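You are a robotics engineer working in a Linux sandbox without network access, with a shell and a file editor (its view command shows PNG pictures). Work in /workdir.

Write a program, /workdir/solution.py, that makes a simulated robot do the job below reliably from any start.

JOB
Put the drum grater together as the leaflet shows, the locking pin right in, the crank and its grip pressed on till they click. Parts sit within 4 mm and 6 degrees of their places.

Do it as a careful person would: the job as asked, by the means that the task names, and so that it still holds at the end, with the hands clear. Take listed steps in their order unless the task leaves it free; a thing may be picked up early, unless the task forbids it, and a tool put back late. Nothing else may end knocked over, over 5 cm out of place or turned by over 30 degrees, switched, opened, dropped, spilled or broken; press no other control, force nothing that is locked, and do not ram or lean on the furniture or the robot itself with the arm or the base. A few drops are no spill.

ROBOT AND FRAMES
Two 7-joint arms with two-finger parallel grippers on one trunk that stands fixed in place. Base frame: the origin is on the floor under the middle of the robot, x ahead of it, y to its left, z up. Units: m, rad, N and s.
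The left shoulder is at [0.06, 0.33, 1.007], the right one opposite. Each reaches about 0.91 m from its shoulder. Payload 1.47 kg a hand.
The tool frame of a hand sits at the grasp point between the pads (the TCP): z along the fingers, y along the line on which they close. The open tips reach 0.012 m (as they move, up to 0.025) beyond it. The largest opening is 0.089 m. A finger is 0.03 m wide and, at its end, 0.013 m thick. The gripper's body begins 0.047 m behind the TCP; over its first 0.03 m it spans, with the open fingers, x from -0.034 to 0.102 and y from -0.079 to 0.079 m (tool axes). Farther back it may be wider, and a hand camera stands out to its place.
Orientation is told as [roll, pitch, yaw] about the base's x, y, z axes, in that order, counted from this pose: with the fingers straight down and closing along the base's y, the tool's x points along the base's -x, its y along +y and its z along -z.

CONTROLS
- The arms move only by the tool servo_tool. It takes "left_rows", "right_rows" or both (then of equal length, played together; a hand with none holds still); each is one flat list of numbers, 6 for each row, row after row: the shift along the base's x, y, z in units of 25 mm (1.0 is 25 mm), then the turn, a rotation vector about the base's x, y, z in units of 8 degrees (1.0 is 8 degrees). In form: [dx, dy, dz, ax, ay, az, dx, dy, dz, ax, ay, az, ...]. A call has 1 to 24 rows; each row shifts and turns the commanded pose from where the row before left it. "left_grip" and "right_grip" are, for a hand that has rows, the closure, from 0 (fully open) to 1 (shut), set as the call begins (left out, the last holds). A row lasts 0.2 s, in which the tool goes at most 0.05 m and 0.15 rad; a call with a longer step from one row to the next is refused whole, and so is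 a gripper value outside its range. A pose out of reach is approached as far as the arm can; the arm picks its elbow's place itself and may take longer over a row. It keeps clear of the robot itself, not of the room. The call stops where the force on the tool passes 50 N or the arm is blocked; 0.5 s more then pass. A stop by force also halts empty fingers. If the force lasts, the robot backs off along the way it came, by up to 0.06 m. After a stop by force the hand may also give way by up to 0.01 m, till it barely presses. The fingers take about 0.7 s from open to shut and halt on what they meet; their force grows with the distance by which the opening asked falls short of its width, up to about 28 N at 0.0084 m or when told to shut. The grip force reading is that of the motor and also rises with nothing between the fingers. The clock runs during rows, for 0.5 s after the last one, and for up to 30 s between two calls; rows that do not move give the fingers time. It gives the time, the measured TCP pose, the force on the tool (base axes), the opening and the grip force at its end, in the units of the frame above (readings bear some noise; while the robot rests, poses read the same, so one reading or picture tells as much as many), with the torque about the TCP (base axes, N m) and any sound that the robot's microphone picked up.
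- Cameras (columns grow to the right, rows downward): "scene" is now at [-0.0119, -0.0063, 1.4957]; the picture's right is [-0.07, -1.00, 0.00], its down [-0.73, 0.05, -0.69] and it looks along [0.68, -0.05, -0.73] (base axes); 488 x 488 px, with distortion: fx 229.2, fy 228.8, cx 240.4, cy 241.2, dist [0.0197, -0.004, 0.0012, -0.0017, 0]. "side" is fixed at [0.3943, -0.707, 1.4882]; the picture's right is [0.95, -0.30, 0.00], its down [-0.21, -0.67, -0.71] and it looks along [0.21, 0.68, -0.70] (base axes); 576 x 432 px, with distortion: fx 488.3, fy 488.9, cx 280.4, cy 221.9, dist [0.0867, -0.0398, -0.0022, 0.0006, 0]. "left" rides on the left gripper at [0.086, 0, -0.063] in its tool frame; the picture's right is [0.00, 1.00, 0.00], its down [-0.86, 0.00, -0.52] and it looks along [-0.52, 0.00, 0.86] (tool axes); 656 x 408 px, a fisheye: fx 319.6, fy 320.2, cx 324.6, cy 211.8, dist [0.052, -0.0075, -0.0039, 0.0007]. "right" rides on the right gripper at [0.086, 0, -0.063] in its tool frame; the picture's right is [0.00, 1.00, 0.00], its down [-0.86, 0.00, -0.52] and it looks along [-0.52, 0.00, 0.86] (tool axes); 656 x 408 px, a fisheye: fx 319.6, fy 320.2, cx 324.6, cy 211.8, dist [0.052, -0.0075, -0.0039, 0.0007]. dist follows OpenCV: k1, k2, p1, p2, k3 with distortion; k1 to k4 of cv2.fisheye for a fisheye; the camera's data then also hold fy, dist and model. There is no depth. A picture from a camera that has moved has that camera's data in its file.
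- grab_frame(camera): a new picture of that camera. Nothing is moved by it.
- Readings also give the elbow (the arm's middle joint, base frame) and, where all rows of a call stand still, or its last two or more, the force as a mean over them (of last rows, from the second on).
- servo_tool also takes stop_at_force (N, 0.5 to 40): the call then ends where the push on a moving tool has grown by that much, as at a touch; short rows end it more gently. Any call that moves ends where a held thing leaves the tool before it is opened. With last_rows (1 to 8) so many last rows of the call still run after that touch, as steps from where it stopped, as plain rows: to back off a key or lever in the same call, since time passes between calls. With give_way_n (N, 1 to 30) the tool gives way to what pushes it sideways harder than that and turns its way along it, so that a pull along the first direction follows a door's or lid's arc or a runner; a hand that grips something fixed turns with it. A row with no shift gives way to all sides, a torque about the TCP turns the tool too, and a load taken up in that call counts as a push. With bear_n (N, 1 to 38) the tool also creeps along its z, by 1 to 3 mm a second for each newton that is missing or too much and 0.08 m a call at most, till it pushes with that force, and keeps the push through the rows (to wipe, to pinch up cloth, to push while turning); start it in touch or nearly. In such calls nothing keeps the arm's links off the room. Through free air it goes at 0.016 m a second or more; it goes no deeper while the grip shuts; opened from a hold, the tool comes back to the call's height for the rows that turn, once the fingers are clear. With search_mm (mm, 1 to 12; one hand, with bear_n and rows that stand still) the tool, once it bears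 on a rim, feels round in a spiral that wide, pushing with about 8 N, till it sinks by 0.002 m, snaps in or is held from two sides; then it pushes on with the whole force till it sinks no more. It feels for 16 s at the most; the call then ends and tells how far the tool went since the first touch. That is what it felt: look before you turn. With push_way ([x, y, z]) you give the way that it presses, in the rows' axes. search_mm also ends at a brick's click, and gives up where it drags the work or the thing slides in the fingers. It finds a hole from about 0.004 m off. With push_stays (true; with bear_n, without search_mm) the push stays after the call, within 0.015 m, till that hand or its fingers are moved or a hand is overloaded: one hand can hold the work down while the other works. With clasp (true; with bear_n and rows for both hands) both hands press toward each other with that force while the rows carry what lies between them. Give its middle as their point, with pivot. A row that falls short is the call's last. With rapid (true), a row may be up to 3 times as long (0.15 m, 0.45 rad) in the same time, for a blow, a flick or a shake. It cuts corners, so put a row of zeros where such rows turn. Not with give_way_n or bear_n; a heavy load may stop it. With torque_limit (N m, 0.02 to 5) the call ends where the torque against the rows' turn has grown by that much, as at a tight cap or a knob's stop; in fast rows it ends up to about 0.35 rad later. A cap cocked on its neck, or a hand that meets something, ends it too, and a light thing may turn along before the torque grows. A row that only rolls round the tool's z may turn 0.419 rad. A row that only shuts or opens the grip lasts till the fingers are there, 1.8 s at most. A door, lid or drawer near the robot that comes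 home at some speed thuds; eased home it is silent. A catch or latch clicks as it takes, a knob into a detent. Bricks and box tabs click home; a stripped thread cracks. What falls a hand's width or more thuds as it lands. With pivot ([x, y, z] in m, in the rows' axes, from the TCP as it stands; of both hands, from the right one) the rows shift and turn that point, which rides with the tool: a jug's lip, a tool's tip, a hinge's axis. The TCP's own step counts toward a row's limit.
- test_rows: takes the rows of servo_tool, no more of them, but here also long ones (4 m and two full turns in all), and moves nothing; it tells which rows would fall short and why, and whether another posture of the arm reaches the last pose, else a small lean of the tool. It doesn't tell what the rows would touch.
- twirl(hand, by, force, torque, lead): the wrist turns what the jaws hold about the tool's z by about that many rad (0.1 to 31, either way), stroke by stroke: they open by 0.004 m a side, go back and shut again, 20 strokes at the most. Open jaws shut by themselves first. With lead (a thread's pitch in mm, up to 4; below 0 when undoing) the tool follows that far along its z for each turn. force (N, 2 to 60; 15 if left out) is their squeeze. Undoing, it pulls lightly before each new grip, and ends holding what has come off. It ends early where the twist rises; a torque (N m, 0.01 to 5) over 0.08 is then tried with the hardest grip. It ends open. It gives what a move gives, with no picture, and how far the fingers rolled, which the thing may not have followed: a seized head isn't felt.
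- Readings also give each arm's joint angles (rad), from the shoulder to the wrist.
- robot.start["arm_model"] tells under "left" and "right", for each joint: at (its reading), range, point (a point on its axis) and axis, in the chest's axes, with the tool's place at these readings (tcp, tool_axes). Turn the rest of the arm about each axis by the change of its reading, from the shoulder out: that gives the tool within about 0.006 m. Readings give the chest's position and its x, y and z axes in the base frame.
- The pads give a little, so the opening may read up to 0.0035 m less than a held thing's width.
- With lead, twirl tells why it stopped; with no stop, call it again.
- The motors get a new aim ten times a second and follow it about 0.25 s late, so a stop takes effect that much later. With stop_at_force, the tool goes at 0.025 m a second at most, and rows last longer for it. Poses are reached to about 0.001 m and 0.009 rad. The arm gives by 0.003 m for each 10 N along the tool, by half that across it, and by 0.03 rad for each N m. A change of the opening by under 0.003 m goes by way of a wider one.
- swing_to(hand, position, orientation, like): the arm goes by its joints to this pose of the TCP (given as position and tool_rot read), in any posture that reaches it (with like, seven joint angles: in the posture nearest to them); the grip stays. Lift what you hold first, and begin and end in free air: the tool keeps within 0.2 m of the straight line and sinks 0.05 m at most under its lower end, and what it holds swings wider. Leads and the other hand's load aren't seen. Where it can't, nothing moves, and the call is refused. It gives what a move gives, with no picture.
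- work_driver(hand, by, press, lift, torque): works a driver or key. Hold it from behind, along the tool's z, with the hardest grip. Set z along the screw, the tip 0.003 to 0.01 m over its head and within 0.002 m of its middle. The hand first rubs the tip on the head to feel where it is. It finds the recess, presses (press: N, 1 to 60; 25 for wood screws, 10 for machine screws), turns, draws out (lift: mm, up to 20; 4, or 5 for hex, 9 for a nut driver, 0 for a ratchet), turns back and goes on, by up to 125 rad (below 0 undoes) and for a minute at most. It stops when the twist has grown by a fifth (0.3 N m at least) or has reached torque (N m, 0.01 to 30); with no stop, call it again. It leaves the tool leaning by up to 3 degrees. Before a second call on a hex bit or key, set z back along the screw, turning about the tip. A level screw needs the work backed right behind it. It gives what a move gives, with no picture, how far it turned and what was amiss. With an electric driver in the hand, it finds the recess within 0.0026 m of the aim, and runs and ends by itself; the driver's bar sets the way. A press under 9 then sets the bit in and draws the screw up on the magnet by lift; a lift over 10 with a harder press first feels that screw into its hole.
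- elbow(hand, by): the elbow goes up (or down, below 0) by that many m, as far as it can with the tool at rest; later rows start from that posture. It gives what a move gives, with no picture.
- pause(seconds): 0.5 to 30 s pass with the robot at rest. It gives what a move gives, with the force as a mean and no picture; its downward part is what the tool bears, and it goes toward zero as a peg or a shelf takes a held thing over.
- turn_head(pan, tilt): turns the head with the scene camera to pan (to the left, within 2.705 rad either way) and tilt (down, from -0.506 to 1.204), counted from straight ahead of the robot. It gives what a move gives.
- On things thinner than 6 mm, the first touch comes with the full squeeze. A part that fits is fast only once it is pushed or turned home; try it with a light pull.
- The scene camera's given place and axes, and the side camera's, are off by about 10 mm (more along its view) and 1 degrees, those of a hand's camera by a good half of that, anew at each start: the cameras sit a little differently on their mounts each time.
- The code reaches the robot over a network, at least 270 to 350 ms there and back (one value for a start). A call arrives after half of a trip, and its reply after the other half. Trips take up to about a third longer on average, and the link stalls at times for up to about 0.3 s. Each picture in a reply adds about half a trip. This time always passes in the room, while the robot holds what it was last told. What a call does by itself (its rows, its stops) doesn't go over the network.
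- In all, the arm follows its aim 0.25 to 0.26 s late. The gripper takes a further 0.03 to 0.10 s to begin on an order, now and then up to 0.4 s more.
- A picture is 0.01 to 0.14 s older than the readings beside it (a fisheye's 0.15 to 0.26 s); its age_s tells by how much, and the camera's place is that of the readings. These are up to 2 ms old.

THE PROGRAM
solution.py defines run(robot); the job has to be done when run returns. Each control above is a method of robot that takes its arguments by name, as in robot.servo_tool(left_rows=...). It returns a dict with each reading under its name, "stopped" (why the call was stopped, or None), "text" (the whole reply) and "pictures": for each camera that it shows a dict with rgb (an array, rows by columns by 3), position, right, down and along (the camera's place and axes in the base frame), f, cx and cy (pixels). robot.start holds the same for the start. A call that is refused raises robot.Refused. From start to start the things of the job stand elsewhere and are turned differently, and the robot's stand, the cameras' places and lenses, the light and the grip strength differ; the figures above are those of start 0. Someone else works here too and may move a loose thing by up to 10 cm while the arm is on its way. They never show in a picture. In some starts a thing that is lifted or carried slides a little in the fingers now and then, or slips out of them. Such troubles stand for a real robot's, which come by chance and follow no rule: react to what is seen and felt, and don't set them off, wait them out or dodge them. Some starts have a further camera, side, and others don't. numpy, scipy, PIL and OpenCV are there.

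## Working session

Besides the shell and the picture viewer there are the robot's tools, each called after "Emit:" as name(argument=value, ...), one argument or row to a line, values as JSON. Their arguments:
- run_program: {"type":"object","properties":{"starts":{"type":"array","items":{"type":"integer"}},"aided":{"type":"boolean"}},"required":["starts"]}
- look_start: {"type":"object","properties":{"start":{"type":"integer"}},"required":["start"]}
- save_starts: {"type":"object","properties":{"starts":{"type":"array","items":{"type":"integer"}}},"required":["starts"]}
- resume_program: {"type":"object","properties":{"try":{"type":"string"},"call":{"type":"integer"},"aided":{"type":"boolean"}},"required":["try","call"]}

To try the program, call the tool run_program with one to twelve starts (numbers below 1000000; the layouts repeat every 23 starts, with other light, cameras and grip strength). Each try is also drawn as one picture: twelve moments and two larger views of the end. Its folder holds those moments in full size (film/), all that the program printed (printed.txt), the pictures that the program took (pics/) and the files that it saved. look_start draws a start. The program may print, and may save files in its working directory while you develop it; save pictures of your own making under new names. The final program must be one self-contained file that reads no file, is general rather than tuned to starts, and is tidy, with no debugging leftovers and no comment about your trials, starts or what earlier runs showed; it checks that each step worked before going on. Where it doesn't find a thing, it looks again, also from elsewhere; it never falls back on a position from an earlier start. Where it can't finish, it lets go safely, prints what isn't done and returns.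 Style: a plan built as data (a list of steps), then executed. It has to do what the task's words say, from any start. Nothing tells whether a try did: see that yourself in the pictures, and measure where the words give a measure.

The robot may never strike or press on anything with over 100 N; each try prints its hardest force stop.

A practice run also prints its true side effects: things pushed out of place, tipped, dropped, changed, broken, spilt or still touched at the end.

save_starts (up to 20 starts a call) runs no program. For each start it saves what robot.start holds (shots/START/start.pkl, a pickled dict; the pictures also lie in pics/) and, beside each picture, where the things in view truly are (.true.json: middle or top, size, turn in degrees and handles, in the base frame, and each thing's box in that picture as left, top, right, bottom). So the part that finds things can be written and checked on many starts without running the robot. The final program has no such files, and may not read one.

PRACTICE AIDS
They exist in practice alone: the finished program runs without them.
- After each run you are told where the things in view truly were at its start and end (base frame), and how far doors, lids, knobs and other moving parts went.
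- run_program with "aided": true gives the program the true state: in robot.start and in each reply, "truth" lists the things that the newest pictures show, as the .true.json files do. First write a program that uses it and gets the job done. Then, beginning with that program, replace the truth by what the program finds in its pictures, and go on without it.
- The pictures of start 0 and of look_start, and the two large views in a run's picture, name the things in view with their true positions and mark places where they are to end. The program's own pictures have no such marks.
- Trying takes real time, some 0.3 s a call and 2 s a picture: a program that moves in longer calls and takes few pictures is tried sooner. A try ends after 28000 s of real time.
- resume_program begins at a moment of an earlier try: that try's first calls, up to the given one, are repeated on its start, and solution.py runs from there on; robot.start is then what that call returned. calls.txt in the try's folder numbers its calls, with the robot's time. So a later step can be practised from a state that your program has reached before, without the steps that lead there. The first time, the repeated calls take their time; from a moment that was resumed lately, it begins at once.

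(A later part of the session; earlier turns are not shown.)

```bash
cd /workdir && ls src dev runs | head -100 && wc -l src/*.py && cat build.sh && cat src/a_*.py src/b_*.py src/c_*.py
```

```text
dev:
L
S
armblob.py
cal.pkl
cal11.pkl
cam.py
dims.py
dims2.py
dims3.py
e1.py
e2.py
e3.py
e4.py
e5.py
e6.py
e7.py
e8.py
e9.py
ed.py
geo.py
kin.py
layouts.py
mlib.py
models0.py
mont.py
ortho.py
rect.py
survey0.py
sv.py
t1.py
t10.py
t11.py
t12.py
t13.py
t14.py
t15.py
t16.py
t17.py
t18.py
t19.py
t2.py
t20.py
t21.py
t22.py
t23.py
t24.py
t3.py
t4.py
t5.py
t6.py
t7.py
t8.py
t9.py
vis.py
wrap.py
xlib.py
zoom.py

runs:
003_start0
004_start11
005_start11
006_start11
007_start11
008_start11
008_start12
008_start4
009_start11
010_start11
011_start11
012_start11
013_start10
013_start13
014_start11
015_start10
016_start10
017_start10
018_start0
019_start23
019_start24
019_start25
019_start26
019_start27
019_start28
019_start29
019_start30
019_start31
019_start32
019_start33
019_start34
020_start35
020_start36
020_start37
020_start38
020_start39
020_start40
020_start41
020_start42
020_start43
  136 src/a_geometry.py
  131 src/b_shapes.py
   96 src/c_hand.py
  252 src/d_vision.py
  150 src/e_parts.py
  270 src/f_scene.py
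  110 src/g_rig.py
  256 src/h_planner.py
  508 src/i_job.py
 1909 total
#!/bin/bash
# build.sh [dev [resume-state]] : concatenates src into solution.py
cd /workdir
cat src/[a-z]_*.py > solution.py
if [ "$1" = dev ]; then cat dev/wrap.py >> solution.py; echo "_RESUME = '$2'" >> solution.py; fi
python -c "import ast;ast.parse(open('solution.py').read())" && wc -l solution.py
"""Puts the drum grater together.

The hand cameras find the parts by matching edge models of them, and are
calibrated on the way. The foot is slid to a spot that both arms reach, and the
parts are then fitted in the leaflet's order, as PLAN lists them.
Poses are 4 x 4 matrices in the base frame; part drawings are in millimetres.
"""
import itertools
from collections import Counter
from contextlib import suppress
from dataclasses import dataclass, field, replace
from functools import cache, cached_property

import cv2
import numpy as np
from scipy.spatial import cKDTree
from scipy.spatial.transform import Rotation

MM = 1e-3
TABLE = 0.74
TRAY_FLOOR = 4 * MM
HANDS = ("left", "right")
SIDE = {"left": 1, "right": -1}
UP = np.array([0.0, 0.0, 1.0])


class Setback(Exception):
    """A step did not work out; it may be tried again."""


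# ---------------------------------------------------------------- geometry

def frame(position=(0, 0, 0), axes=np.eye(3)):
    pose = np.eye(4)
    pose[:3, :3], pose[:3, 3] = axes, position
    return pose


def at(x, y, z):
    """A shift given in millimetres."""
    return frame(np.array([x, y, z]) * MM)


def turn(vector):
    return frame(axes=cv2.Rodrigues(np.asarray(vector, float))[0])


def rx(degrees):
    return turn([np.radians(degrees), 0, 0])


def ry(degrees):
    return turn([0, np.radians(degrees), 0])


def rz(degrees):
    return turn([0, 0, np.radians(degrees)])


def inv(pose):
    return np.linalg.inv(pose)


def apply(pose, points):
    return points @ pose[:3, :3].T + pose[:3, 3]


def shifted(pose, by):
    return frame(by) @ pose


def about(point, motion):
    """The motion, done about a point instead of the origin."""
    return frame(point) @ motion @ frame(-np.asarray(point))


def rotvec(pose):
    return Rotation.from_matrix(pose[..., :3, :3]).as_rotvec()


def unit(vectors):
    return vectors / (np.linalg.norm(vectors, axis=-1, keepdims=True) + 1e-12)


def dot(a, b):
    return np.sum(a * b, -1)


def length(vector):
    return float(np.linalg.norm(vector))


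def wrap(degrees):
    return (degrees + 180) % 360 - 180


def heading(pose):
    return np.degrees(np.arctan2(pose[1, 0], pose[0, 0]))


def angle(a, b):
    """Degrees between two unit vectors."""
    return np.degrees(np.arccos(np.clip(a @ b, -1, 1)))


def apart(a, b):
    """How far two poses differ: metres, degrees."""
    return length((a - b)[:3, 3]), np.degrees(length(rotvec(inv(a) @ b)))


def swing(a, b):
    """The shortest rotation vector that takes unit vector a to b."""
    axis = np.cross(a, b)
    if length(axis) < 1e-9:
        axis = np.cross(a, [0.6, 0.8, 0] if abs(a[2]) > 0.9 else UP)
    return unit(axis) * np.radians(angle(a, b))


def tool(position, azimuth, tilt=0):
    """A hand with its camera towards the azimuth, fingers tilted that way."""
    return frame(position) @ rz(azimuth) @ ry(-tilt) @ rx(180)


def line(start, end, step=0.04, spin=0.14, long_way=False):
    """Poses from start to end; the twist may go the long way round."""
    lean = swing(start[:3, 2], end[:3, 2])
    rest = (turn(lean) @ start)[:3, :3].T @ end[:3, :3]
    twist = np.arctan2(rest[1, 0], rest[0, 0])
    if long_way:
        twist -= np.copysign(2 * np.pi, twist)
    way = end[:3, 3] - start[:3, 3]
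    count = max(1, int(np.ceil(max(length(way) / step, np.hypot(length(lean), twist) / spin))))
    return [frame(start[:3, 3] + way * s, (turn(lean * s) @ start @ turn(UP * twist * s))[:3, :3])
            for s in np.arange(1, count + 1) / count]


# ------------------------------------------------------------------ shapes

def loft(rings, place=np.eye(4), arc=5):
    """Rings stacked along z: (z, radius) or (z, half x, half y, corner radius)."""
    stack = []
    for z, *size in rings:
        a, b, r = size * 3 if len(size) == 1 else size
        steps = np.arange(8) / 8 if len(size) == 1 else np.linspace(0, 1, arc + 1)
        ring = []
        for quarter, (sx, sy) in enumerate(((1, 1), (-1, 1), (-1, -1), (1, -1))):
            t = (quarter + steps) * np.pi / 2
            ring.append(np.c_[sx * (a - r) + r * np.cos(t), sy * (b - r) + r * np.sin(t), z + 0 * t])
        stack.append(np.vstack(ring))
    return apply(place, np.array(stack) * MM)


def square(rings, place=np.eye(4)):
    return loft([(z, half, half, 0) for z, half in rings], place, arc=0)


def lathe(rings, z=0):
    """A round body along x."""
    return loft(rings, at(0, 0, z) @ ry(90))


def hidden(eye, points, triangles):
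    """Which points lie behind one of the triangles, seen from the eye."""
    corners, rays = (triangles - eye).astype(np.float32), (points - eye).astype(np.float32)
    normals = np.cross(corners[:, 1] - corners[:, 0], corners[:, 2] - corners[:, 0])
    depth = np.sum(normals * corners[:, 0], 1)
    corners, normals, depth = corners[depth < 0], normals[depth < 0], depth[depth < 0]
    behind = (rays - MM * unit(rays)).astype(np.float32) @ normals.T < depth
    for a, b in ((0, 1), (1, 2), (2, 0)):
        behind &= rays @ np.cross(corners[:, a], corners[:, b]).T <= 0
    return behind.any(1)


class Shape:
    """A part's surface: edge samples for the cameras, a cloud for clearance."""

    def __init__(self, *lofts, step=2.5 * MM, clear=False):
        edges, triangles = [], []
        for here in lofts:
            beside = np.roll(here, -1, 1)
            normal = unit(np.cross(beside[1:] - here[:-1], here[1:] - beside[:-1]))
            edges.append(np.stack([here[1:-1], beside[1:-1], normal[:-1], normal[1:]], 2))
            edges.append(np.stack([here[:-1], here[1:], np.roll(normal, 1, 1), normal], 2))
            triangles.append(np.stack([here[:-1], beside[:-1], beside[1:]], 2))
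            triangles.append(np.stack([here[:-1], beside[1:], here[1:]], 2))
        edges = np.vstack([e.reshape(-1, 4, 3) for e in edges])
        size = np.linalg.norm(edges[:, 1] - edges[:, 0], axis=1)
        count = np.where(size > 0.2 * MM, np.ceil(size / step), 0).astype(int)
        i = np.repeat(np.arange(len(edges)), count)
        along = (np.arange(len(i)) - (np.cumsum(count) - count)[i] + 0.5) / count[i]
        self.points = edges[i, 0] + (edges[i, 1] - edges[i, 0]) * along[:, None]
        self.tangents = unit(edges[i, 1] - edges[i, 0])
        self.faces = edges[i, 2:]
        self.weights = size[i] / count[i] / step
        self.sharp = np.sum(self.faces[:, 0] * self.faces[:, 1], 1) < 0.87
        self.lofts, self.clear = lofts, clear

        triangles = np.vstack([t.reshape(-1, 3, 3) for t in triangles])
        area = np.linalg.norm(np.cross(*(triangles[:, 1:] - triangles[:, :1]).swapaxes(0, 1)), axis=1)
        self.triangles = triangles[area > 0.3 * MM ** 2]
        dice = np.random.default_rng(0)
        spots = np.einsum("nk,nkd->nd", dice.dirichlet([1, 1, 1], 6000),
                          triangles[dice.choice(len(area), 6000, p=area / area.sum())])
        spots = np.vstack([self.points[self.sharp], spots])
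        self.cloud = spots[np.unique(np.round(spots / (2 * step)), axis=0, return_index=True)[1]]
        self.box = np.array([self.points.min(0), self.points.max(0)])
        self.middle = self.box.mean(0)
        self.radius = np.linalg.norm(self.points - self.middle, axis=1).max()

    def outline(self, eye):
        """Indices of the edge samples that show from the eye (in the part's frame)."""
        facing = np.einsum("nkd,nd->nk", self.faces, eye - self.points) > 0
        i = np.flatnonzero((facing[:, 0] != facing[:, 1]) | (self.sharp & (facing[:, 0] | self.clear)))
        if self.clear:
            return i
        return i[~hidden(eye, self.points[i] + 0.3 * MM * unit(self.faces[i].sum(1)), self.triangles)]


def cross_holes(half, z, radius):
    return [loft([(half + 0.05, radius + 0.1), (half + 0.05, radius), (half - 3, radius)],
                 at(0, 0, z) @ rx(side)) for side in (-90, 90)]


SHAPES = {
    "tray": Shape(
        loft([(0, 128.5, 168.5, 17.5), (12, 130, 170, 19), (12, 126.7, 166.7, 15.7), (4, 125.5, 165.5, 14.5),
              (4, 0, 0, 0)]),
        step=5 * MM),
    "leaflet": Shape(
        loft([(0, 0, 0, 0), (0, 1, 210, 0), (325, 1, 210, 0), (325, 0, 0, 0)], ry(35), arc=0),
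        step=7 * MM),
    "foot": Shape(
        loft([(0, 100, 65.5, 24), (12, 100, 65.5, 24), (16, 97, 62.5, 21), (16, 0, 0, 0)]),
        square([(16.1, 26.4), (16.1, 26.3), (44, 23), (44, 18), (40.6, 15.6), (16, 15.6)], at(24, 0, 0)),
        loft([(16, 31, 57, 17.5), (22, 31, 57, 17.5), (22, 27.6, 53.5, 14), (16, 27.6, 53.5, 14)], at(-58, 0, 0)),
        step=3.5 * MM),
    "tub": Shape(
        loft([(0, 0, 0, 0), (0, 26.4, 52.6, 13), (50, 28.3, 54.5, 14), (50, 26.2, 52.4, 12), (2, 24.4, 50.6, 11)]),
        clear=True),
    "column": Shape(
        loft([(0, 0, 0, 0), (0, 15, 15, 1.3), (94, 15, 15, 1.3), (96, 13.3, 13.3, 1), (96, 0, 0, 0)], arc=3),
        *cross_holes(15, 79.5, 4.6)),
    "housing": Shape(
        square([(0, 0), (0, 20.5), (46, 20.5)]),
        lathe([(38, 24.4), (-41, 24.4), (-44, 26.9), (-44, 29.7), (41.2, 29.7), (44, 26.9), (44, 6.7), (38, 6.7)], 66.5),
        square([(82, 21.8), (120, 21.8), (120, 19.1), (82, 19.1)]),
        *cross_holes(20.5, 15.7, 4.2)),
    "pin": Shape(
        lathe([(-41, 0), (-41, 6), (-39.5, 7.6), (-5.5, 7.6), (-5.5, 4), (36.5, 4), (41, 1), (41, 0)])),
    "drum": Shape(
        lathe([(34, 22), (-67.5, 22), (-67.5, 23.4), (34.5, 23.4), (37.7, 21.5), (37.7, 5.5), (65, 5.5),
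               (67.5, 3.2), (67.5, 0)])),
    "crank": Shape(
        lathe([(-18, 6), (-22.8, 7.5), (-22.8, 11.7), (1, 11.7), (1, 0)], 31),
        lathe([(-10.5, 0), (-10.5, 11.7), (1, 11.7), (1, 3.7), (22, 3.7), (23, 2.7), (23, 0)], -31),
        loft([(-31, 5.4, 7, 0), (31, 5.4, 7, 0)], at(-4.8, 0, 0), arc=0)),
    "grip": Shape(
        lathe([(-15, 4.2), (-19, 5.7), (-19, 11.7), (16.5, 11.7), (19, 9.5), (19, 0)])),
    "hopper": Shape(
        loft([(0, 23, 23, 1), (0, 26.7, 26.5, 2), (14, 26.7, 26.5, 2), (34, 46.2, 29.2, 3), (34, 43, 26, 2),
              (14.3, 18.7, 18.7, 2), (12, 18.7, 18.7, 2)], arc=2)),
    "pusher": Shape(
        loft([(0, 0, 0, 0), (0, 17.2, 17.2, 3.5), (56, 17.2, 17.2, 3.5), (56, 0, 0, 0)], arc=2),
        loft([(56, 11.5), (77.5, 11.5), (82, 9), (82, 0)])),
}


# ------------------------------------------------------------ hand and arm

OPEN = 0.089
CAMERA = at(86, 0, -63)
SHOULDER = {hand: np.array([0.06, 0.33 * SIDE[hand], 1.007]) for hand in HANDS}
ARM_SPAN = 0.641
FINGER = ((0, 14, 15, 13), (14, 22, 15, 17), (22, 32, 15, 22), (32, 44, 17, 28), (44, 75, 17, 35))
PALM = np.array([[(-34, -79, -80), (34, 79, -47)], [(34, -35, -95), (102, 35, -47)],
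                 [(-45, -62, -290), (45, 62, -80)]]) * MM
FOREARM = np.array([[(-55, -55, -55), (250, 55, 55)]]) * MM


def tip_depth(opening):
    """How far the fingertips reach beyond the grasp point."""
    return np.sqrt(0.055 ** 2 - (opening / 2 - 0.009) ** 2) - 0.0314


def finger_boxes(opening):
    """Both fingers as (low corner, high corner) boxes in the tool frame."""
    tip, pad = tip_depth(opening) / MM, opening / 2 / MM
    boxes = np.array([[(-half_width, pad, tip - end), (half_width, pad + thickness, tip - start)]
                      for start, end, half_width, thickness in FINGER]) * MM
    return np.concatenate([boxes, np.sort(boxes * [1, -1, 1], axis=1)])


def corners(box):
    return np.array(list(itertools.product(*box.T)))


def wrist(hand, poses):
    """Where the wrist joint lies, and about how the last joint stands (degrees)."""
    camera, fingers = poses[..., :3, 0], poses[..., :3, 2]
    flange = poses[..., :3, 3] - 0.247 * fingers
    outward = flange - SHOULDER[hand]
    outward = unit(outward - dot(outward, fingers)[..., None] * fingers)
    twist = np.degrees(np.arctan2(dot(np.cross(camera, outward), fingers), dot(camera, outward)))
    return flange - 0.076 * outward, twist * SIDE[hand]


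def strain(hand, poses):
    """How awkward tool poses are for an arm; infinite where it can't take them."""
    joint, twist = wrist(hand, poses)
    span = np.linalg.norm(joint - SHOULDER[hand], axis=-1)
    tilt = np.degrees(np.arccos(np.clip(-poses[..., 2, 2], -1, 1)))
    across = np.maximum(-SIDE[hand] * poses[..., 1, 3], -SIDE[hand] * joint[..., 1])
    cost = ((np.maximum(span - 0.58, 0) / 0.05) ** 2 + (np.maximum(np.abs(twist) - 150, 0) / 25) ** 2
            + (tilt / 35) ** 2 + (np.maximum(across - 0.08, 0) / 0.1) ** 2 + span)
    possible = ((span < ARM_SPAN) & (span > 0.25) & (tilt < 62) & (joint[..., 0] > 0.22) & (across < 0.2)
                & ((np.abs(twist) < 168) | (span < 0.6)))
    return np.where(possible, cost, np.inf)


def pulled_in(hand, poses):
    """The poses, drawn towards the shoulder where they are out of reach."""
    poses = np.array(poses)
    for _ in range(4):
        arm = wrist(hand, poses)[0] - SHOULDER[hand]
        excess = np.maximum(np.linalg.norm(arm, axis=-1, keepdims=True) - ARM_SPAN, 0)
        poses[..., :2, 3] -= unit(arm[..., :2]) * excess * 1.1
    return poses


def arm_sweep(hand, poses, opening):
    """The room that hand and forearm take at these poses, as (frames, boxes) pairs."""
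    poses = np.array(poses)
    joint = wrist(hand, poses)[0]
    back = unit(SHOULDER[hand] - joint)
    side = unit(np.cross(UP, back))
    forearm = poses.copy()
    forearm[:, :3] = np.stack([back, side, np.cross(back, side), joint], 2)
    return [(poses, np.concatenate([finger_boxes(opening), PALM])), (forearm, FOREARM)]


def part_sweep(shape, poses):
    return [(np.array(poses), shape.box[None])]


def gap(sweep, cloud, most=0.03):
    """The least distance between a sweep and a cloud, up to most; below 0 if they overlap."""
    for frames, boxes in sweep:
        local = (cloud - frames[:, None, :3, 3]) @ frames[:, :3, :3]
        local = local[np.all((local > boxes[:, 0].min(0) - most) & (local < boxes[:, 1].max(0) + most), 2)]
        for low, high in boxes if len(local) else ():
            outside = np.maximum(low - local, local - high)
            distance = np.linalg.norm(np.maximum(outside, 0), axis=1) + np.minimum(outside.max(1), 0)
            most = min(most, distance.min())
    return most


def lowest(sweep):
    """The height of a sweep's lowest corner."""
    return min((frames[:, None, 2, 3] + np.minimum(frames[:, None, 2, :3] * boxes[:, 0],
                                                   frames[:, None, 2, :3] * boxes[:, 1]).sum(2)).min()
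               for frames, boxes in sweep)
```

```bash
cd /workdir && cat src/d_*.py src/e_*.py
```

```text
# ------------------------------------------------------------------ vision

COLOURS = {"grey": (0.04, -0.08), "wood": (0.28, -0.42), "red": (1.0, -0.12), "teal": (-0.67, -0.09),
           "orange": (0.65, -0.83), "yellow": (0.24, -1.25)}

FAINT = 2.5


class View:
    """One picture of a hand camera. mounts holds each camera's correction."""

    def __init__(self, picture, hand, tool_pose, opening, mounts):
        self.hand, self.mounts, self.tool = hand, mounts, tool_pose
        self.focal = np.array([picture["f"], picture["fy"]])
        self.centre = np.array([picture["cx"], picture["cy"]])
        self.dist = np.array(picture["dist"][:4])
        axes = np.array([picture["right"], picture["down"], picture["along"]]).T
        self.told = frame(picture["position"], Rotation.from_matrix(axes).as_matrix())
        self.opening = opening
        rgb = np.asarray(picture["rgb"], np.float32)
        self.rgb = cv2.GaussianBlur(rgb, (0, 0), 0.7)
        self.tone = cv2.GaussianBlur(np.sqrt(rgb + 20) * 22, (0, 0), 0.7)
        chroma = np.log(self.rgb[..., ::2] + 8) - np.log(self.rgb[..., 1:2] + 8)
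        nearest = np.argmin([np.sum((chroma - c) ** 2, 2) for c in COLOURS.values()], 0)
        self.painted = {name: (nearest == k).astype(np.uint8) for k, name in enumerate(COLOURS)}
        self.remask()

    @property
    def camera(self):
        return self.told @ self.mounts[self.hand]

    @property
    def eye(self):
        return self.camera[:3, 3]

    def pixel(self, points):
        ray = apply(inv(self.camera), points)
        off = np.hypot(ray[..., 0], ray[..., 1]) + 1e-12
        theta = np.minimum(np.arctan2(off, ray[..., 2]), 1.5)
        bent = theta * np.polyval(np.r_[self.dist[::-1], 1], theta ** 2)
        return ray[..., :2] * (bent / off)[..., None] * self.focal + self.centre

    def remask(self):
        """Marks the pixels that show the room, not the fingers or the lens's rim."""
        rows, columns = np.indices(self.rgb.shape[:2])
        free = np.hypot(columns - self.centre[0], rows - self.centre[1]) < 350
        free[:3] = free[-3:] = free[:, :3] = free[:, -3:] = False
        self.free = free.astype(np.uint8)
        for box in finger_boxes(self.opening):
            hull = cv2.convexHull(self.pixel(apply(self.tool, corners(box))).astype(np.int32))
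            cv2.fillConvexPoly(self.free, hull, 0)
            cv2.polylines(self.free, [hull], True, 0, 9)

    def shows(self, pixels):
        return sample(self.free, pixels, cv2.INTER_NEAREST) > 0

    def steps(self, pixels, normals, reach):
        """Offsets and heights of the strongest steps in tone along each normal."""
        offsets = np.arange(-reach - 1, reach + 1.01, 0.5)
        scan = pixels[:, None] + offsets[:, None] * normals[:, None]
        beside = normals[:, None, ::-1] * [1.5, -1.5]
        tone = sum(sample(self.tone, scan + side * beside, cv2.INTER_CUBIC) for side in (-1, 0, 1)) / 3
        slope = tone[:, 2:] - tone[:, :-2]
        grey = slope.mean(2)
        slope = np.sqrt(grey ** 2 + 2 * np.sum((slope - grey[..., None]) ** 2, 2))
        before, here, after = slope[:, :-2], slope[:, 1:-1], slope[:, 2:]
        height = np.where((here > before) & (here >= after), here, 0)
        place = offsets[2:-2] + 0.25 * (before - after) / np.minimum(before - 2 * here + after, -1e-6)
        best = np.argsort(-height, 1)[:, :6]
        height = np.take_along_axis(height, best, 1)
        return np.where(height > 0, np.take_along_axis(place, best, 1), 0), height


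def sample(image, pixels, how=cv2.INTER_LINEAR):
    grid = pixels.astype(np.float32)
    if grid.ndim == 2:
        return cv2.remap(image, grid[None], None, how)[0] if len(grid) else np.zeros((0,) + image.shape[2:])
    return cv2.remap(image, grid, None, how)


class Atlas:
    """What several views show of level edges, by place, height and direction."""
    WAYS = 8
    LAYER = TRAY_FLOOR

    def __init__(self, views, low, high, cell):
        self.low, self.cell = np.array(low), cell
        self.size = np.ceil((np.array(high) - low) / cell).astype(int)
        self.views, self.layers, self.sheets = views, {}, []
        for view in views:
            grain = (view.eye[2] - TABLE) / 330
            across = np.arange(-480, 480) * grain
            ground = np.stack(np.broadcast_arrays(view.eye[0] + across[:, None], view.eye[1] + across, TABLE), 2)
            pixels = view.pixel(ground)
            tone = sample(view.tone, pixels)
            dx, dy = cv2.Sobel(tone, -1, 0, 1) / 8, cv2.Sobel(tone, -1, 1, 0) / 8
            xx, yy, xy = (dx * dx).mean(2), (dy * dy).mean(2), (dx * dy).mean(2)
            power = np.hypot(xx - yy, 2 * xy)
            edge = power / (power + 2.5 ** 2)
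            way = np.arctan2(2 * xy, xx - yy)
            slant = np.hypot(across[:, None], across) / (330 * grain)
            trust = (cv2.erode(sample(view.free, pixels), np.ones((5, 5))) / (1 + slant ** 4)).astype(np.float32)
            spread = np.ones((int(2.2 * cell / grain) | 1,) * 2, np.uint8)
            maps = [cv2.dilate(edge * np.maximum(np.cos(way - 2 * np.pi * k / self.WAYS), 0).astype(np.float32) ** 2,
                               spread) for k in range(self.WAYS)]
            clutter = cv2.blur(sum(maps) / self.WAYS, (15, 15))
            maps = [np.maximum(m - clutter, 0) * trust for m in maps] + [trust]
            self.sheets.append((view, grain, [(m * 255).astype(np.uint8) for m in maps]))

    def flatten(self, view, grain, image, z):
        """A view's top-down image, resampled on the atlas's grid at height z."""
        scale = (view.eye[2] - TABLE) / max(view.eye[2] - z, 0.01) / grain
        start = (self.low - view.eye[:2]) * scale + 480
        warp = np.array([[scale * self.cell, 0, start[1]], [0, scale * self.cell, start[0]]])
        return cv2.warpAffine(image, warp, tuple(self.size[::-1]), flags=cv2.INTER_LINEAR | cv2.WARP_INVERSE_MAP)

    def layer(self, level):
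        if level not in self.layers:
            total = np.zeros((self.WAYS + 1, *self.size), np.float32)
            for view, grain, maps in self.sheets:
                for k, image in enumerate(maps):
                    total[k] += self.flatten(view, grain, image, TABLE + level * self.LAYER)
            self.layers[level] = (total[:-1] * 255 / (total[-1] + 100)).astype(np.uint8)
        return self.layers[level]

    def painted(self, colour, z):
        """The share of the views that show this colour, by place at height z."""
        votes = seen = 0
        for view in self.views:
            pixels = view.pixel(np.dstack([self.places(), np.full(self.size, z)]))
            free = sample(view.free, pixels, cv2.INTER_NEAREST)
            votes, seen = votes + free * sample(view.painted[colour], pixels), seen + free
        return votes / np.maximum(seen, 1)

    def places(self):
        return self.low + np.stack(np.indices(self.size), 2) * self.cell

    def match(self, shape, rest, span, raised, allowed, count):
        """The best (score, pose) pairs for a shape that rests as given, turned by up to span."""
        i = shape.outline(apply(inv(rest), UP * 3))
        tangents = shape.tangents[i] @ rest[:3, :3].T
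        weights = shape.weights[i] * (np.abs(tangents[:, 2]) < 0.5)
        points = apply(rest, shape.points[i])
        if shape.clear:
            weights *= np.where(points[:, 2] > points[:, 2].max() / 2, 1, 0.2)
        chosen = np.searchsorted(np.cumsum(weights), (np.arange(71) + 0.5) / 71 * weights.sum())
        points, tangents = points[chosen], tangents[chosen]
        levels = np.round(points[:, 2] / self.LAYER).astype(int)
        pad = int(np.hypot(points[:, 0], points[:, 1]).max() / self.cell) + 2
        stack = {level: np.pad(np.where(raised, self.layer(level + 1), self.layer(level)),
                               ((0, 0), (pad, pad), (pad, pad))) for level in set(levels)}
        best, best_yaw = np.zeros(self.size, np.uint16), np.zeros(self.size)
        for yaw in np.linspace(0, span, int(np.radians(span) * max(pad, 14) / 1.6) + 1, endpoint=False):
            cells = np.round(apply(rz(yaw), points)[:, :2] / self.cell).astype(int) + pad
            ways = np.degrees(np.arctan2(tangents[:, 1], tangents[:, 0])) + yaw + 90
            ways = np.round(ways / 180 * self.WAYS).astype(int) % self.WAYS
            total = np.zeros(self.size, np.uint16)
            for level, way, (x, y) in zip(levels, ways, cells):
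                total += stack[level][way, x:x + self.size[0], y:y + self.size[1]]
            best_yaw[total > best] = yaw
            np.maximum(best, total, out=best)
        score, found = best / (255 * len(points)) * allowed, []
        for _ in range(count):
            x, y = np.unravel_index(score.argmax(), score.shape)
            place = np.r_[self.low + np.array([x, y]) * self.cell, TABLE + TRAY_FLOOR * raised[x, y]]
            found.append((score[x, y], frame(place) @ rz(best_yaw[x, y]) @ rest))
            near = max(5, pad // 2)
            score[max(x - near, 0):x + near, max(y - near, 0):y + near] = 0
        return found


@dataclass
class Guess:
    """A shape's pose being fitted. slack: its freedom (mm, degrees) along axes."""
    shape: Shape
    pose: np.ndarray
    views: list
    slack: tuple = (20, 20, 0.01, 0.01, 0.01, 20)
    axes: np.ndarray = field(default_factory=lambda: np.eye(3))
    covers: np.ndarray = field(default_factory=lambda: np.zeros((0, 3, 3)))
    pivot: np.ndarray = None
    score: float = 0
    seen: float = 0

    @property
    def evidence(self):
        return (self.score - 0.3) * self.seen

    @property
    def centre(self):
        return apply(self.pose, self.shape.middle if self.pivot is None else self.pivot)

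    def visible(self, view):
        i = self.shape.outline(apply(inv(self.pose), view.eye))
        i = i[view.shows(view.pixel(apply(self.pose, self.shape.points[i])))]
        return i[~hidden(view.eye, apply(self.pose, self.shape.points[i]), self.covers)]


def fit(guesses, blurs=(3, 2, 1.3, 0.9), mounts=None):
    """Pulls the shapes' edges onto the pictures' edges, and with mounts the cameras too."""
    units = np.r_[[MM] * 3, [np.radians(1)] * 3]
    count = 6 * len(guesses)
    slack = np.r_[np.ravel([g.slack for g in guesses]), [6, 6, 8, 0.7, 0.7, 0.7] * 2 if mounts else []]
    moved = np.zeros(len(slack))
    if mounts:
        moved[count:] = np.ravel([np.r_[mounts[h][:3, 3], rotvec(mounts[h])] / units for h in HANDS])
    shown = {}
    for turn_number, blur in enumerate(blurs):
        rows = []
        for n, guess in enumerate(guesses):
            for view in guess.views:
                if turn_number % 3 == 0:
                    shown[n, view] = guess.visible(view)
                i = shown[n, view]
                if len(i) < 5:
                    continue
                points = apply(guess.pose, guess.shape.points[i])
                pixels = view.pixel(points)
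                flow = (view.pixel(points + 1e-5 * np.eye(3)[:, None]) - pixels) / 1e-5
                along = np.einsum("dnk,nd->nk", flow, guess.shape.tangents[i] @ guess.pose[:3, :3].T)
                normals = unit(along)[:, ::-1] * [1, -1]
                pull = np.einsum("dnk,nk->nd", flow, normals)
                slopes = np.zeros((len(i), len(slack)))
                slopes[:, 6 * n:6 * n + 6] = np.c_[pull @ guess.axes,
                                                   np.cross(points - guess.centre, pull) @ guess.axes] * units
                if mounts:
                    k, axes = count + 6 * HANDS.index(view.hand), view.camera[:3, :3]
                    slopes[:, k:k + 6] = -np.c_[pull @ axes, np.cross(points - view.eye, pull) @ axes] * units
                weights = guess.shape.weights[i] * np.minimum(np.linalg.norm(along, axis=1) / 1200, 1)
                rows.append((slopes, *view.steps(pixels, normals, np.ceil(2.5 * blur) + 1), weights,
                             np.full(len(i), n)))
        if not rows:
            return
        slopes, offsets, heights, weights, owner = (np.concatenate(column) for column in zip(*rows))
        clearness = heights ** 2 / (heights ** 2 + FAINT ** 2)
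        change = np.zeros(len(slack))
        for _ in range(8):
            belief = clearness * np.exp(-0.5 * ((offsets - (slopes @ change)[:, None]) / blur) ** 2)
            share = belief / (belief.sum(1, keepdims=True) + 0.15) * weights[:, None] / 10
            change = np.linalg.solve(slopes.T @ (slopes * share.sum(1)[:, None]) + np.diag(slack ** -2.0),
                                     slopes.T @ (share * offsets).sum(1) - moved / slack ** 2)
        moved += change
        for n, guess in enumerate(guesses):
            step = change[6 * n:6 * n + 6] * units
            guess.pose = shifted(about(guess.centre, turn(guess.axes @ step[3:])) @ guess.pose, guess.axes @ step[:3])
            guess.seen = weights[owner == n].sum()
            guess.score = (weights * belief.max(1))[owner == n].sum() / (guess.seen + 5)
        for k, hand in enumerate(HANDS if mounts else ()):
            step = change[count + 6 * k:count + 6 * k + 6] * units
            mounts[hand] = mounts[hand] @ frame(step[:3]) @ turn(step[3:])


# ------------------------------------------------------------------- parts

@dataclass
class Grasp:
    """The tool's pose in the part's frame. A rough grasp will do to shift the part, not to fit it."""
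    pose: np.ndarray
    width: float
    opening: float
    cost: float = 0
    rough: bool = False

    def fits(self, opening):
        """Whether fingers that shut to this opening have the part between them."""
        return -3.5 * MM < opening - self.width < (11 if self.rough else 2.2) * MM


def pinches(spots, azimuths, width, bites, tilts=range(-180, 180, 15), rolls=(0, -12, 12, -24, 24),
            place=np.eye(4), cost=0, rough=False):
    """Grasps with the pads on a spot and the tips a bite beyond it; first listed is best."""
    found = []
    for spot, azimuth, bite, tilt, roll in itertools.product(spots, azimuths, bites, tilts, rolls):
        pads = place @ tool(np.array(spot) * MM, azimuth, tilt) @ rx(roll)
        price = (cost + 0.03 * length(np.subtract(spot, spots[0])) + 0.12 * (bites[0] - bite)
                 + (3 + abs(roll) / 6 if roll else 0))
        found.append(Grasp(pads @ at(0, 0, bite - tip_depth(width * MM) / MM), width * MM,
                           min(OPEN, (width + 14 + 0.3 * abs(roll)) * MM), price, rough or roll != 0))
    return found


def crank_pinches(side):
    """Grasps on the crank's arm as it lies on one side; to fit it, the hand keeps away from the hub."""
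    spot, place, found = [(-4.8, 8.5 * side, 0)], rx(-90 * side), []
    for way in (1, -1):
        azimuth, cost = [-90 * side * way], 1 - way
        found += pinches(spot, azimuth, 11, (6,), (0,), place=place, cost=cost)
        found += pinches(spot, azimuth, 11, (5,), (15 * way,), place=place, cost=cost)
        found += pinches(spot, azimuth, 11, (4, 0), (-30, -15, 15, 30), place=place, cost=2, rough=True)
    return found


@dataclass
class Part:
    """How a part can lie, look and be held.

    rests: (turn, yaw span) of the ways it lies still, the usual one first;
    twins: turns that leave it the same; double: a turn that leaves it nearly so;
    cores: inner points that show its colour; holes: (frame, radius) of its dark spots;
    hinge: the point that it swings about once it is fitted.
    """
    name: str
    rests: list
    grasps: list
    twins: list = field(default_factory=lambda: [np.eye(4)])
    double: np.ndarray = None
    colour: str = None
    cores: tuple = ()
    holes: tuple = ()
    hinge: np.ndarray = None

    def __post_init__(self):
        self.shape = SHAPES[self.name]
        self.rests = [(self.resting(turned), span) for turned, span in self.rests]

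    def resting(self, turned):
        """The part turned so, with its middle over the origin and its lowest point at height 0."""
        turned = frame(axes=turned[:3, :3])
        x, y, _ = apply(turned, self.shape.middle)
        return shifted(turned, [-x, -y, -apply(turned, self.shape.points)[:, 2].min()])

    @cached_property
    def tools(self):
        return np.array([grasp.pose for grasp in self.grasps])

    @cached_property
    def rough(self):
        return np.array([grasp.rough for grasp in self.grasps])

    @cached_property
    def costs(self):
        return np.array([grasp.cost for grasp in self.grasps])


UPRIGHT = np.eye(4)
HALF_TURNS = [rz(0), rz(180)]
SQUARE = (0, 90, 180, 270)
SPINS = [rx(degrees) for degrees in range(0, 360, 10)]
HUB = np.array([0, 0, 31]) * MM
KEYS = [Grasp(tool(np.array([24, 0, 45.6]) * MM, way), 0, 0) for way in SQUARE]

PARTS = {part.name: part for part in [
    Part("foot", [(UPRIGHT, 360)],
         pinches([(24, 0, 33)], SQUARE, 48, (10, 4), range(-45, 46, 15), (0,), rough=True)),
    Part("tub", [(UPRIGHT, 180)],
         pinches([(0, 0, 42), (0, 20, 42), (0, -20, 42)], (90, 270), 56, (12, 6))
         + [grasp for end in (53, -53) for grasp in pinches(
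             [(0, end, 42)], (0, 180), 2, (7, 2), rolls=(0,), cost=2, rough=True)], HALF_TURNS),
    Part("column", [(UPRIGHT, 90)],
         pinches([(0, 0, 81)], SQUARE, 30, (13, 4)), HALF_TURNS, double=rz(90),
         holes=[(rz(way) @ at(0, -15, 79.5) @ rx(90), 4.5) for way in (0, 180)]),
    Part("housing", [(UPRIGHT, 360)],
         pinches([(0, 0, 111)], SQUARE, 43.6, (10, 5)), double=rz(180),
         colour="teal", cores=[(30, 0, 66), (-25, 0, 80), (0, 0, 100), (0, 0, 25)]),
    Part("pin", [(UPRIGHT, 360)],
         pinches([(-26, 0, 0)], (180,), 15.2, (1.5,), (-18,), (0,))
         + pinches([(-23, 0, 0)], (0, 180), 15.2, (1.5,), (0, 18), (0,), cost=1), SPINS,
         double=about([-23 * MM, 0, 0], rz(180)), colour="red", cores=[(-35, 0, 0), (-23, 0, 0), (-11, 0, 0)]),
    Part("drum", [(UPRIGHT, 360)],
         pinches([(-63, 0, 0)], (180,), 46.6, (13.5,), (0, -15), (0,))
         + pinches([(-15, 0, 0)], (0, 180), 46.6, (10,), range(-45, 46, 15), cost=1), SPINS,
         double=about([-15 * MM, 0, 0], rz(180))),
    Part("crank", [(rx(90), 360), (rx(-90), 360)], crank_pinches(1) + crank_pinches(-1),
         [about(HUB, spin) for spin in SPINS], hinge=HUB,
         colour="grey", cores=[(-5, 0, 0), (-8, 0, 31), (-5, 0, -31)]),
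    Part("grip", [(UPRIGHT, 180)],
         pinches([(5.2, 0, 0)], (0,), 23.2, (4,), (-15,), (0,))
         + pinches([(0, 0, 0)], (0, 180), 23.2, (3,), (0, 15), (0,), cost=1), SPINS, double=rz(180),
         colour="yellow", cores=[(0, 0, 0), (10, 0, 0), (-8, 0, 3)], holes=[(at(-19, 0, 0) @ ry(-90), 4.7)]),
    Part("hopper", [(UPRIGHT, 180)],
         pinches([(0, 0, 28), (15, 0, 28), (-15, 0, 28)], (0, 180), 58, (10, 5)), HALF_TURNS),
    Part("pusher", [(UPRIGHT, 90)],
         pinches([(0, 0, 71)], range(0, 360, 30), 23, (10, 5)), [rz(way) for way in SQUARE],
         colour="orange", cores=[(0, 0, 15), (0, 0, 40), (0, 0, 68)]),
]}


def tinted(part, pose, views):
    """The share of the part's core points that show its colour."""
    votes = []
    for view in views if part.colour else ():
        pixels = view.pixel(apply(pose, np.array(part.cores) * MM))
        votes.extend(sample(view.painted[part.colour], pixels[view.shows(pixels)]))
    return np.mean(votes) if votes else 1


def hollowness(part, pose, views):
    """The evidence that dark spots lie where the part's holes should."""
    ring = np.array([rz(way)[:3, 0] for way in range(0, 360, 45)])
    total = 0
    for (place, radius), view in itertools.product(part.holes, views):
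        hole = pose @ place
        sight = view.eye - hole[:3, 3]
        facing = unit(sight) @ hole[:3, 2]
        pixels = view.pixel(apply(hole, np.vstack([0.3 * ring, 1.9 * ring]) * radius * MM))
        if facing > 0.25 and view.shows(pixels).all():
            light = sample(view.rgb, pixels).sum(1)
            contrast = 1 - np.sort(light[:8])[:3].mean() / np.sort(light[8:])[2]
            total += (np.clip(contrast / 0.25, 0, 1) - 0.5) * facing * 12 / length(sight)
    return total
```

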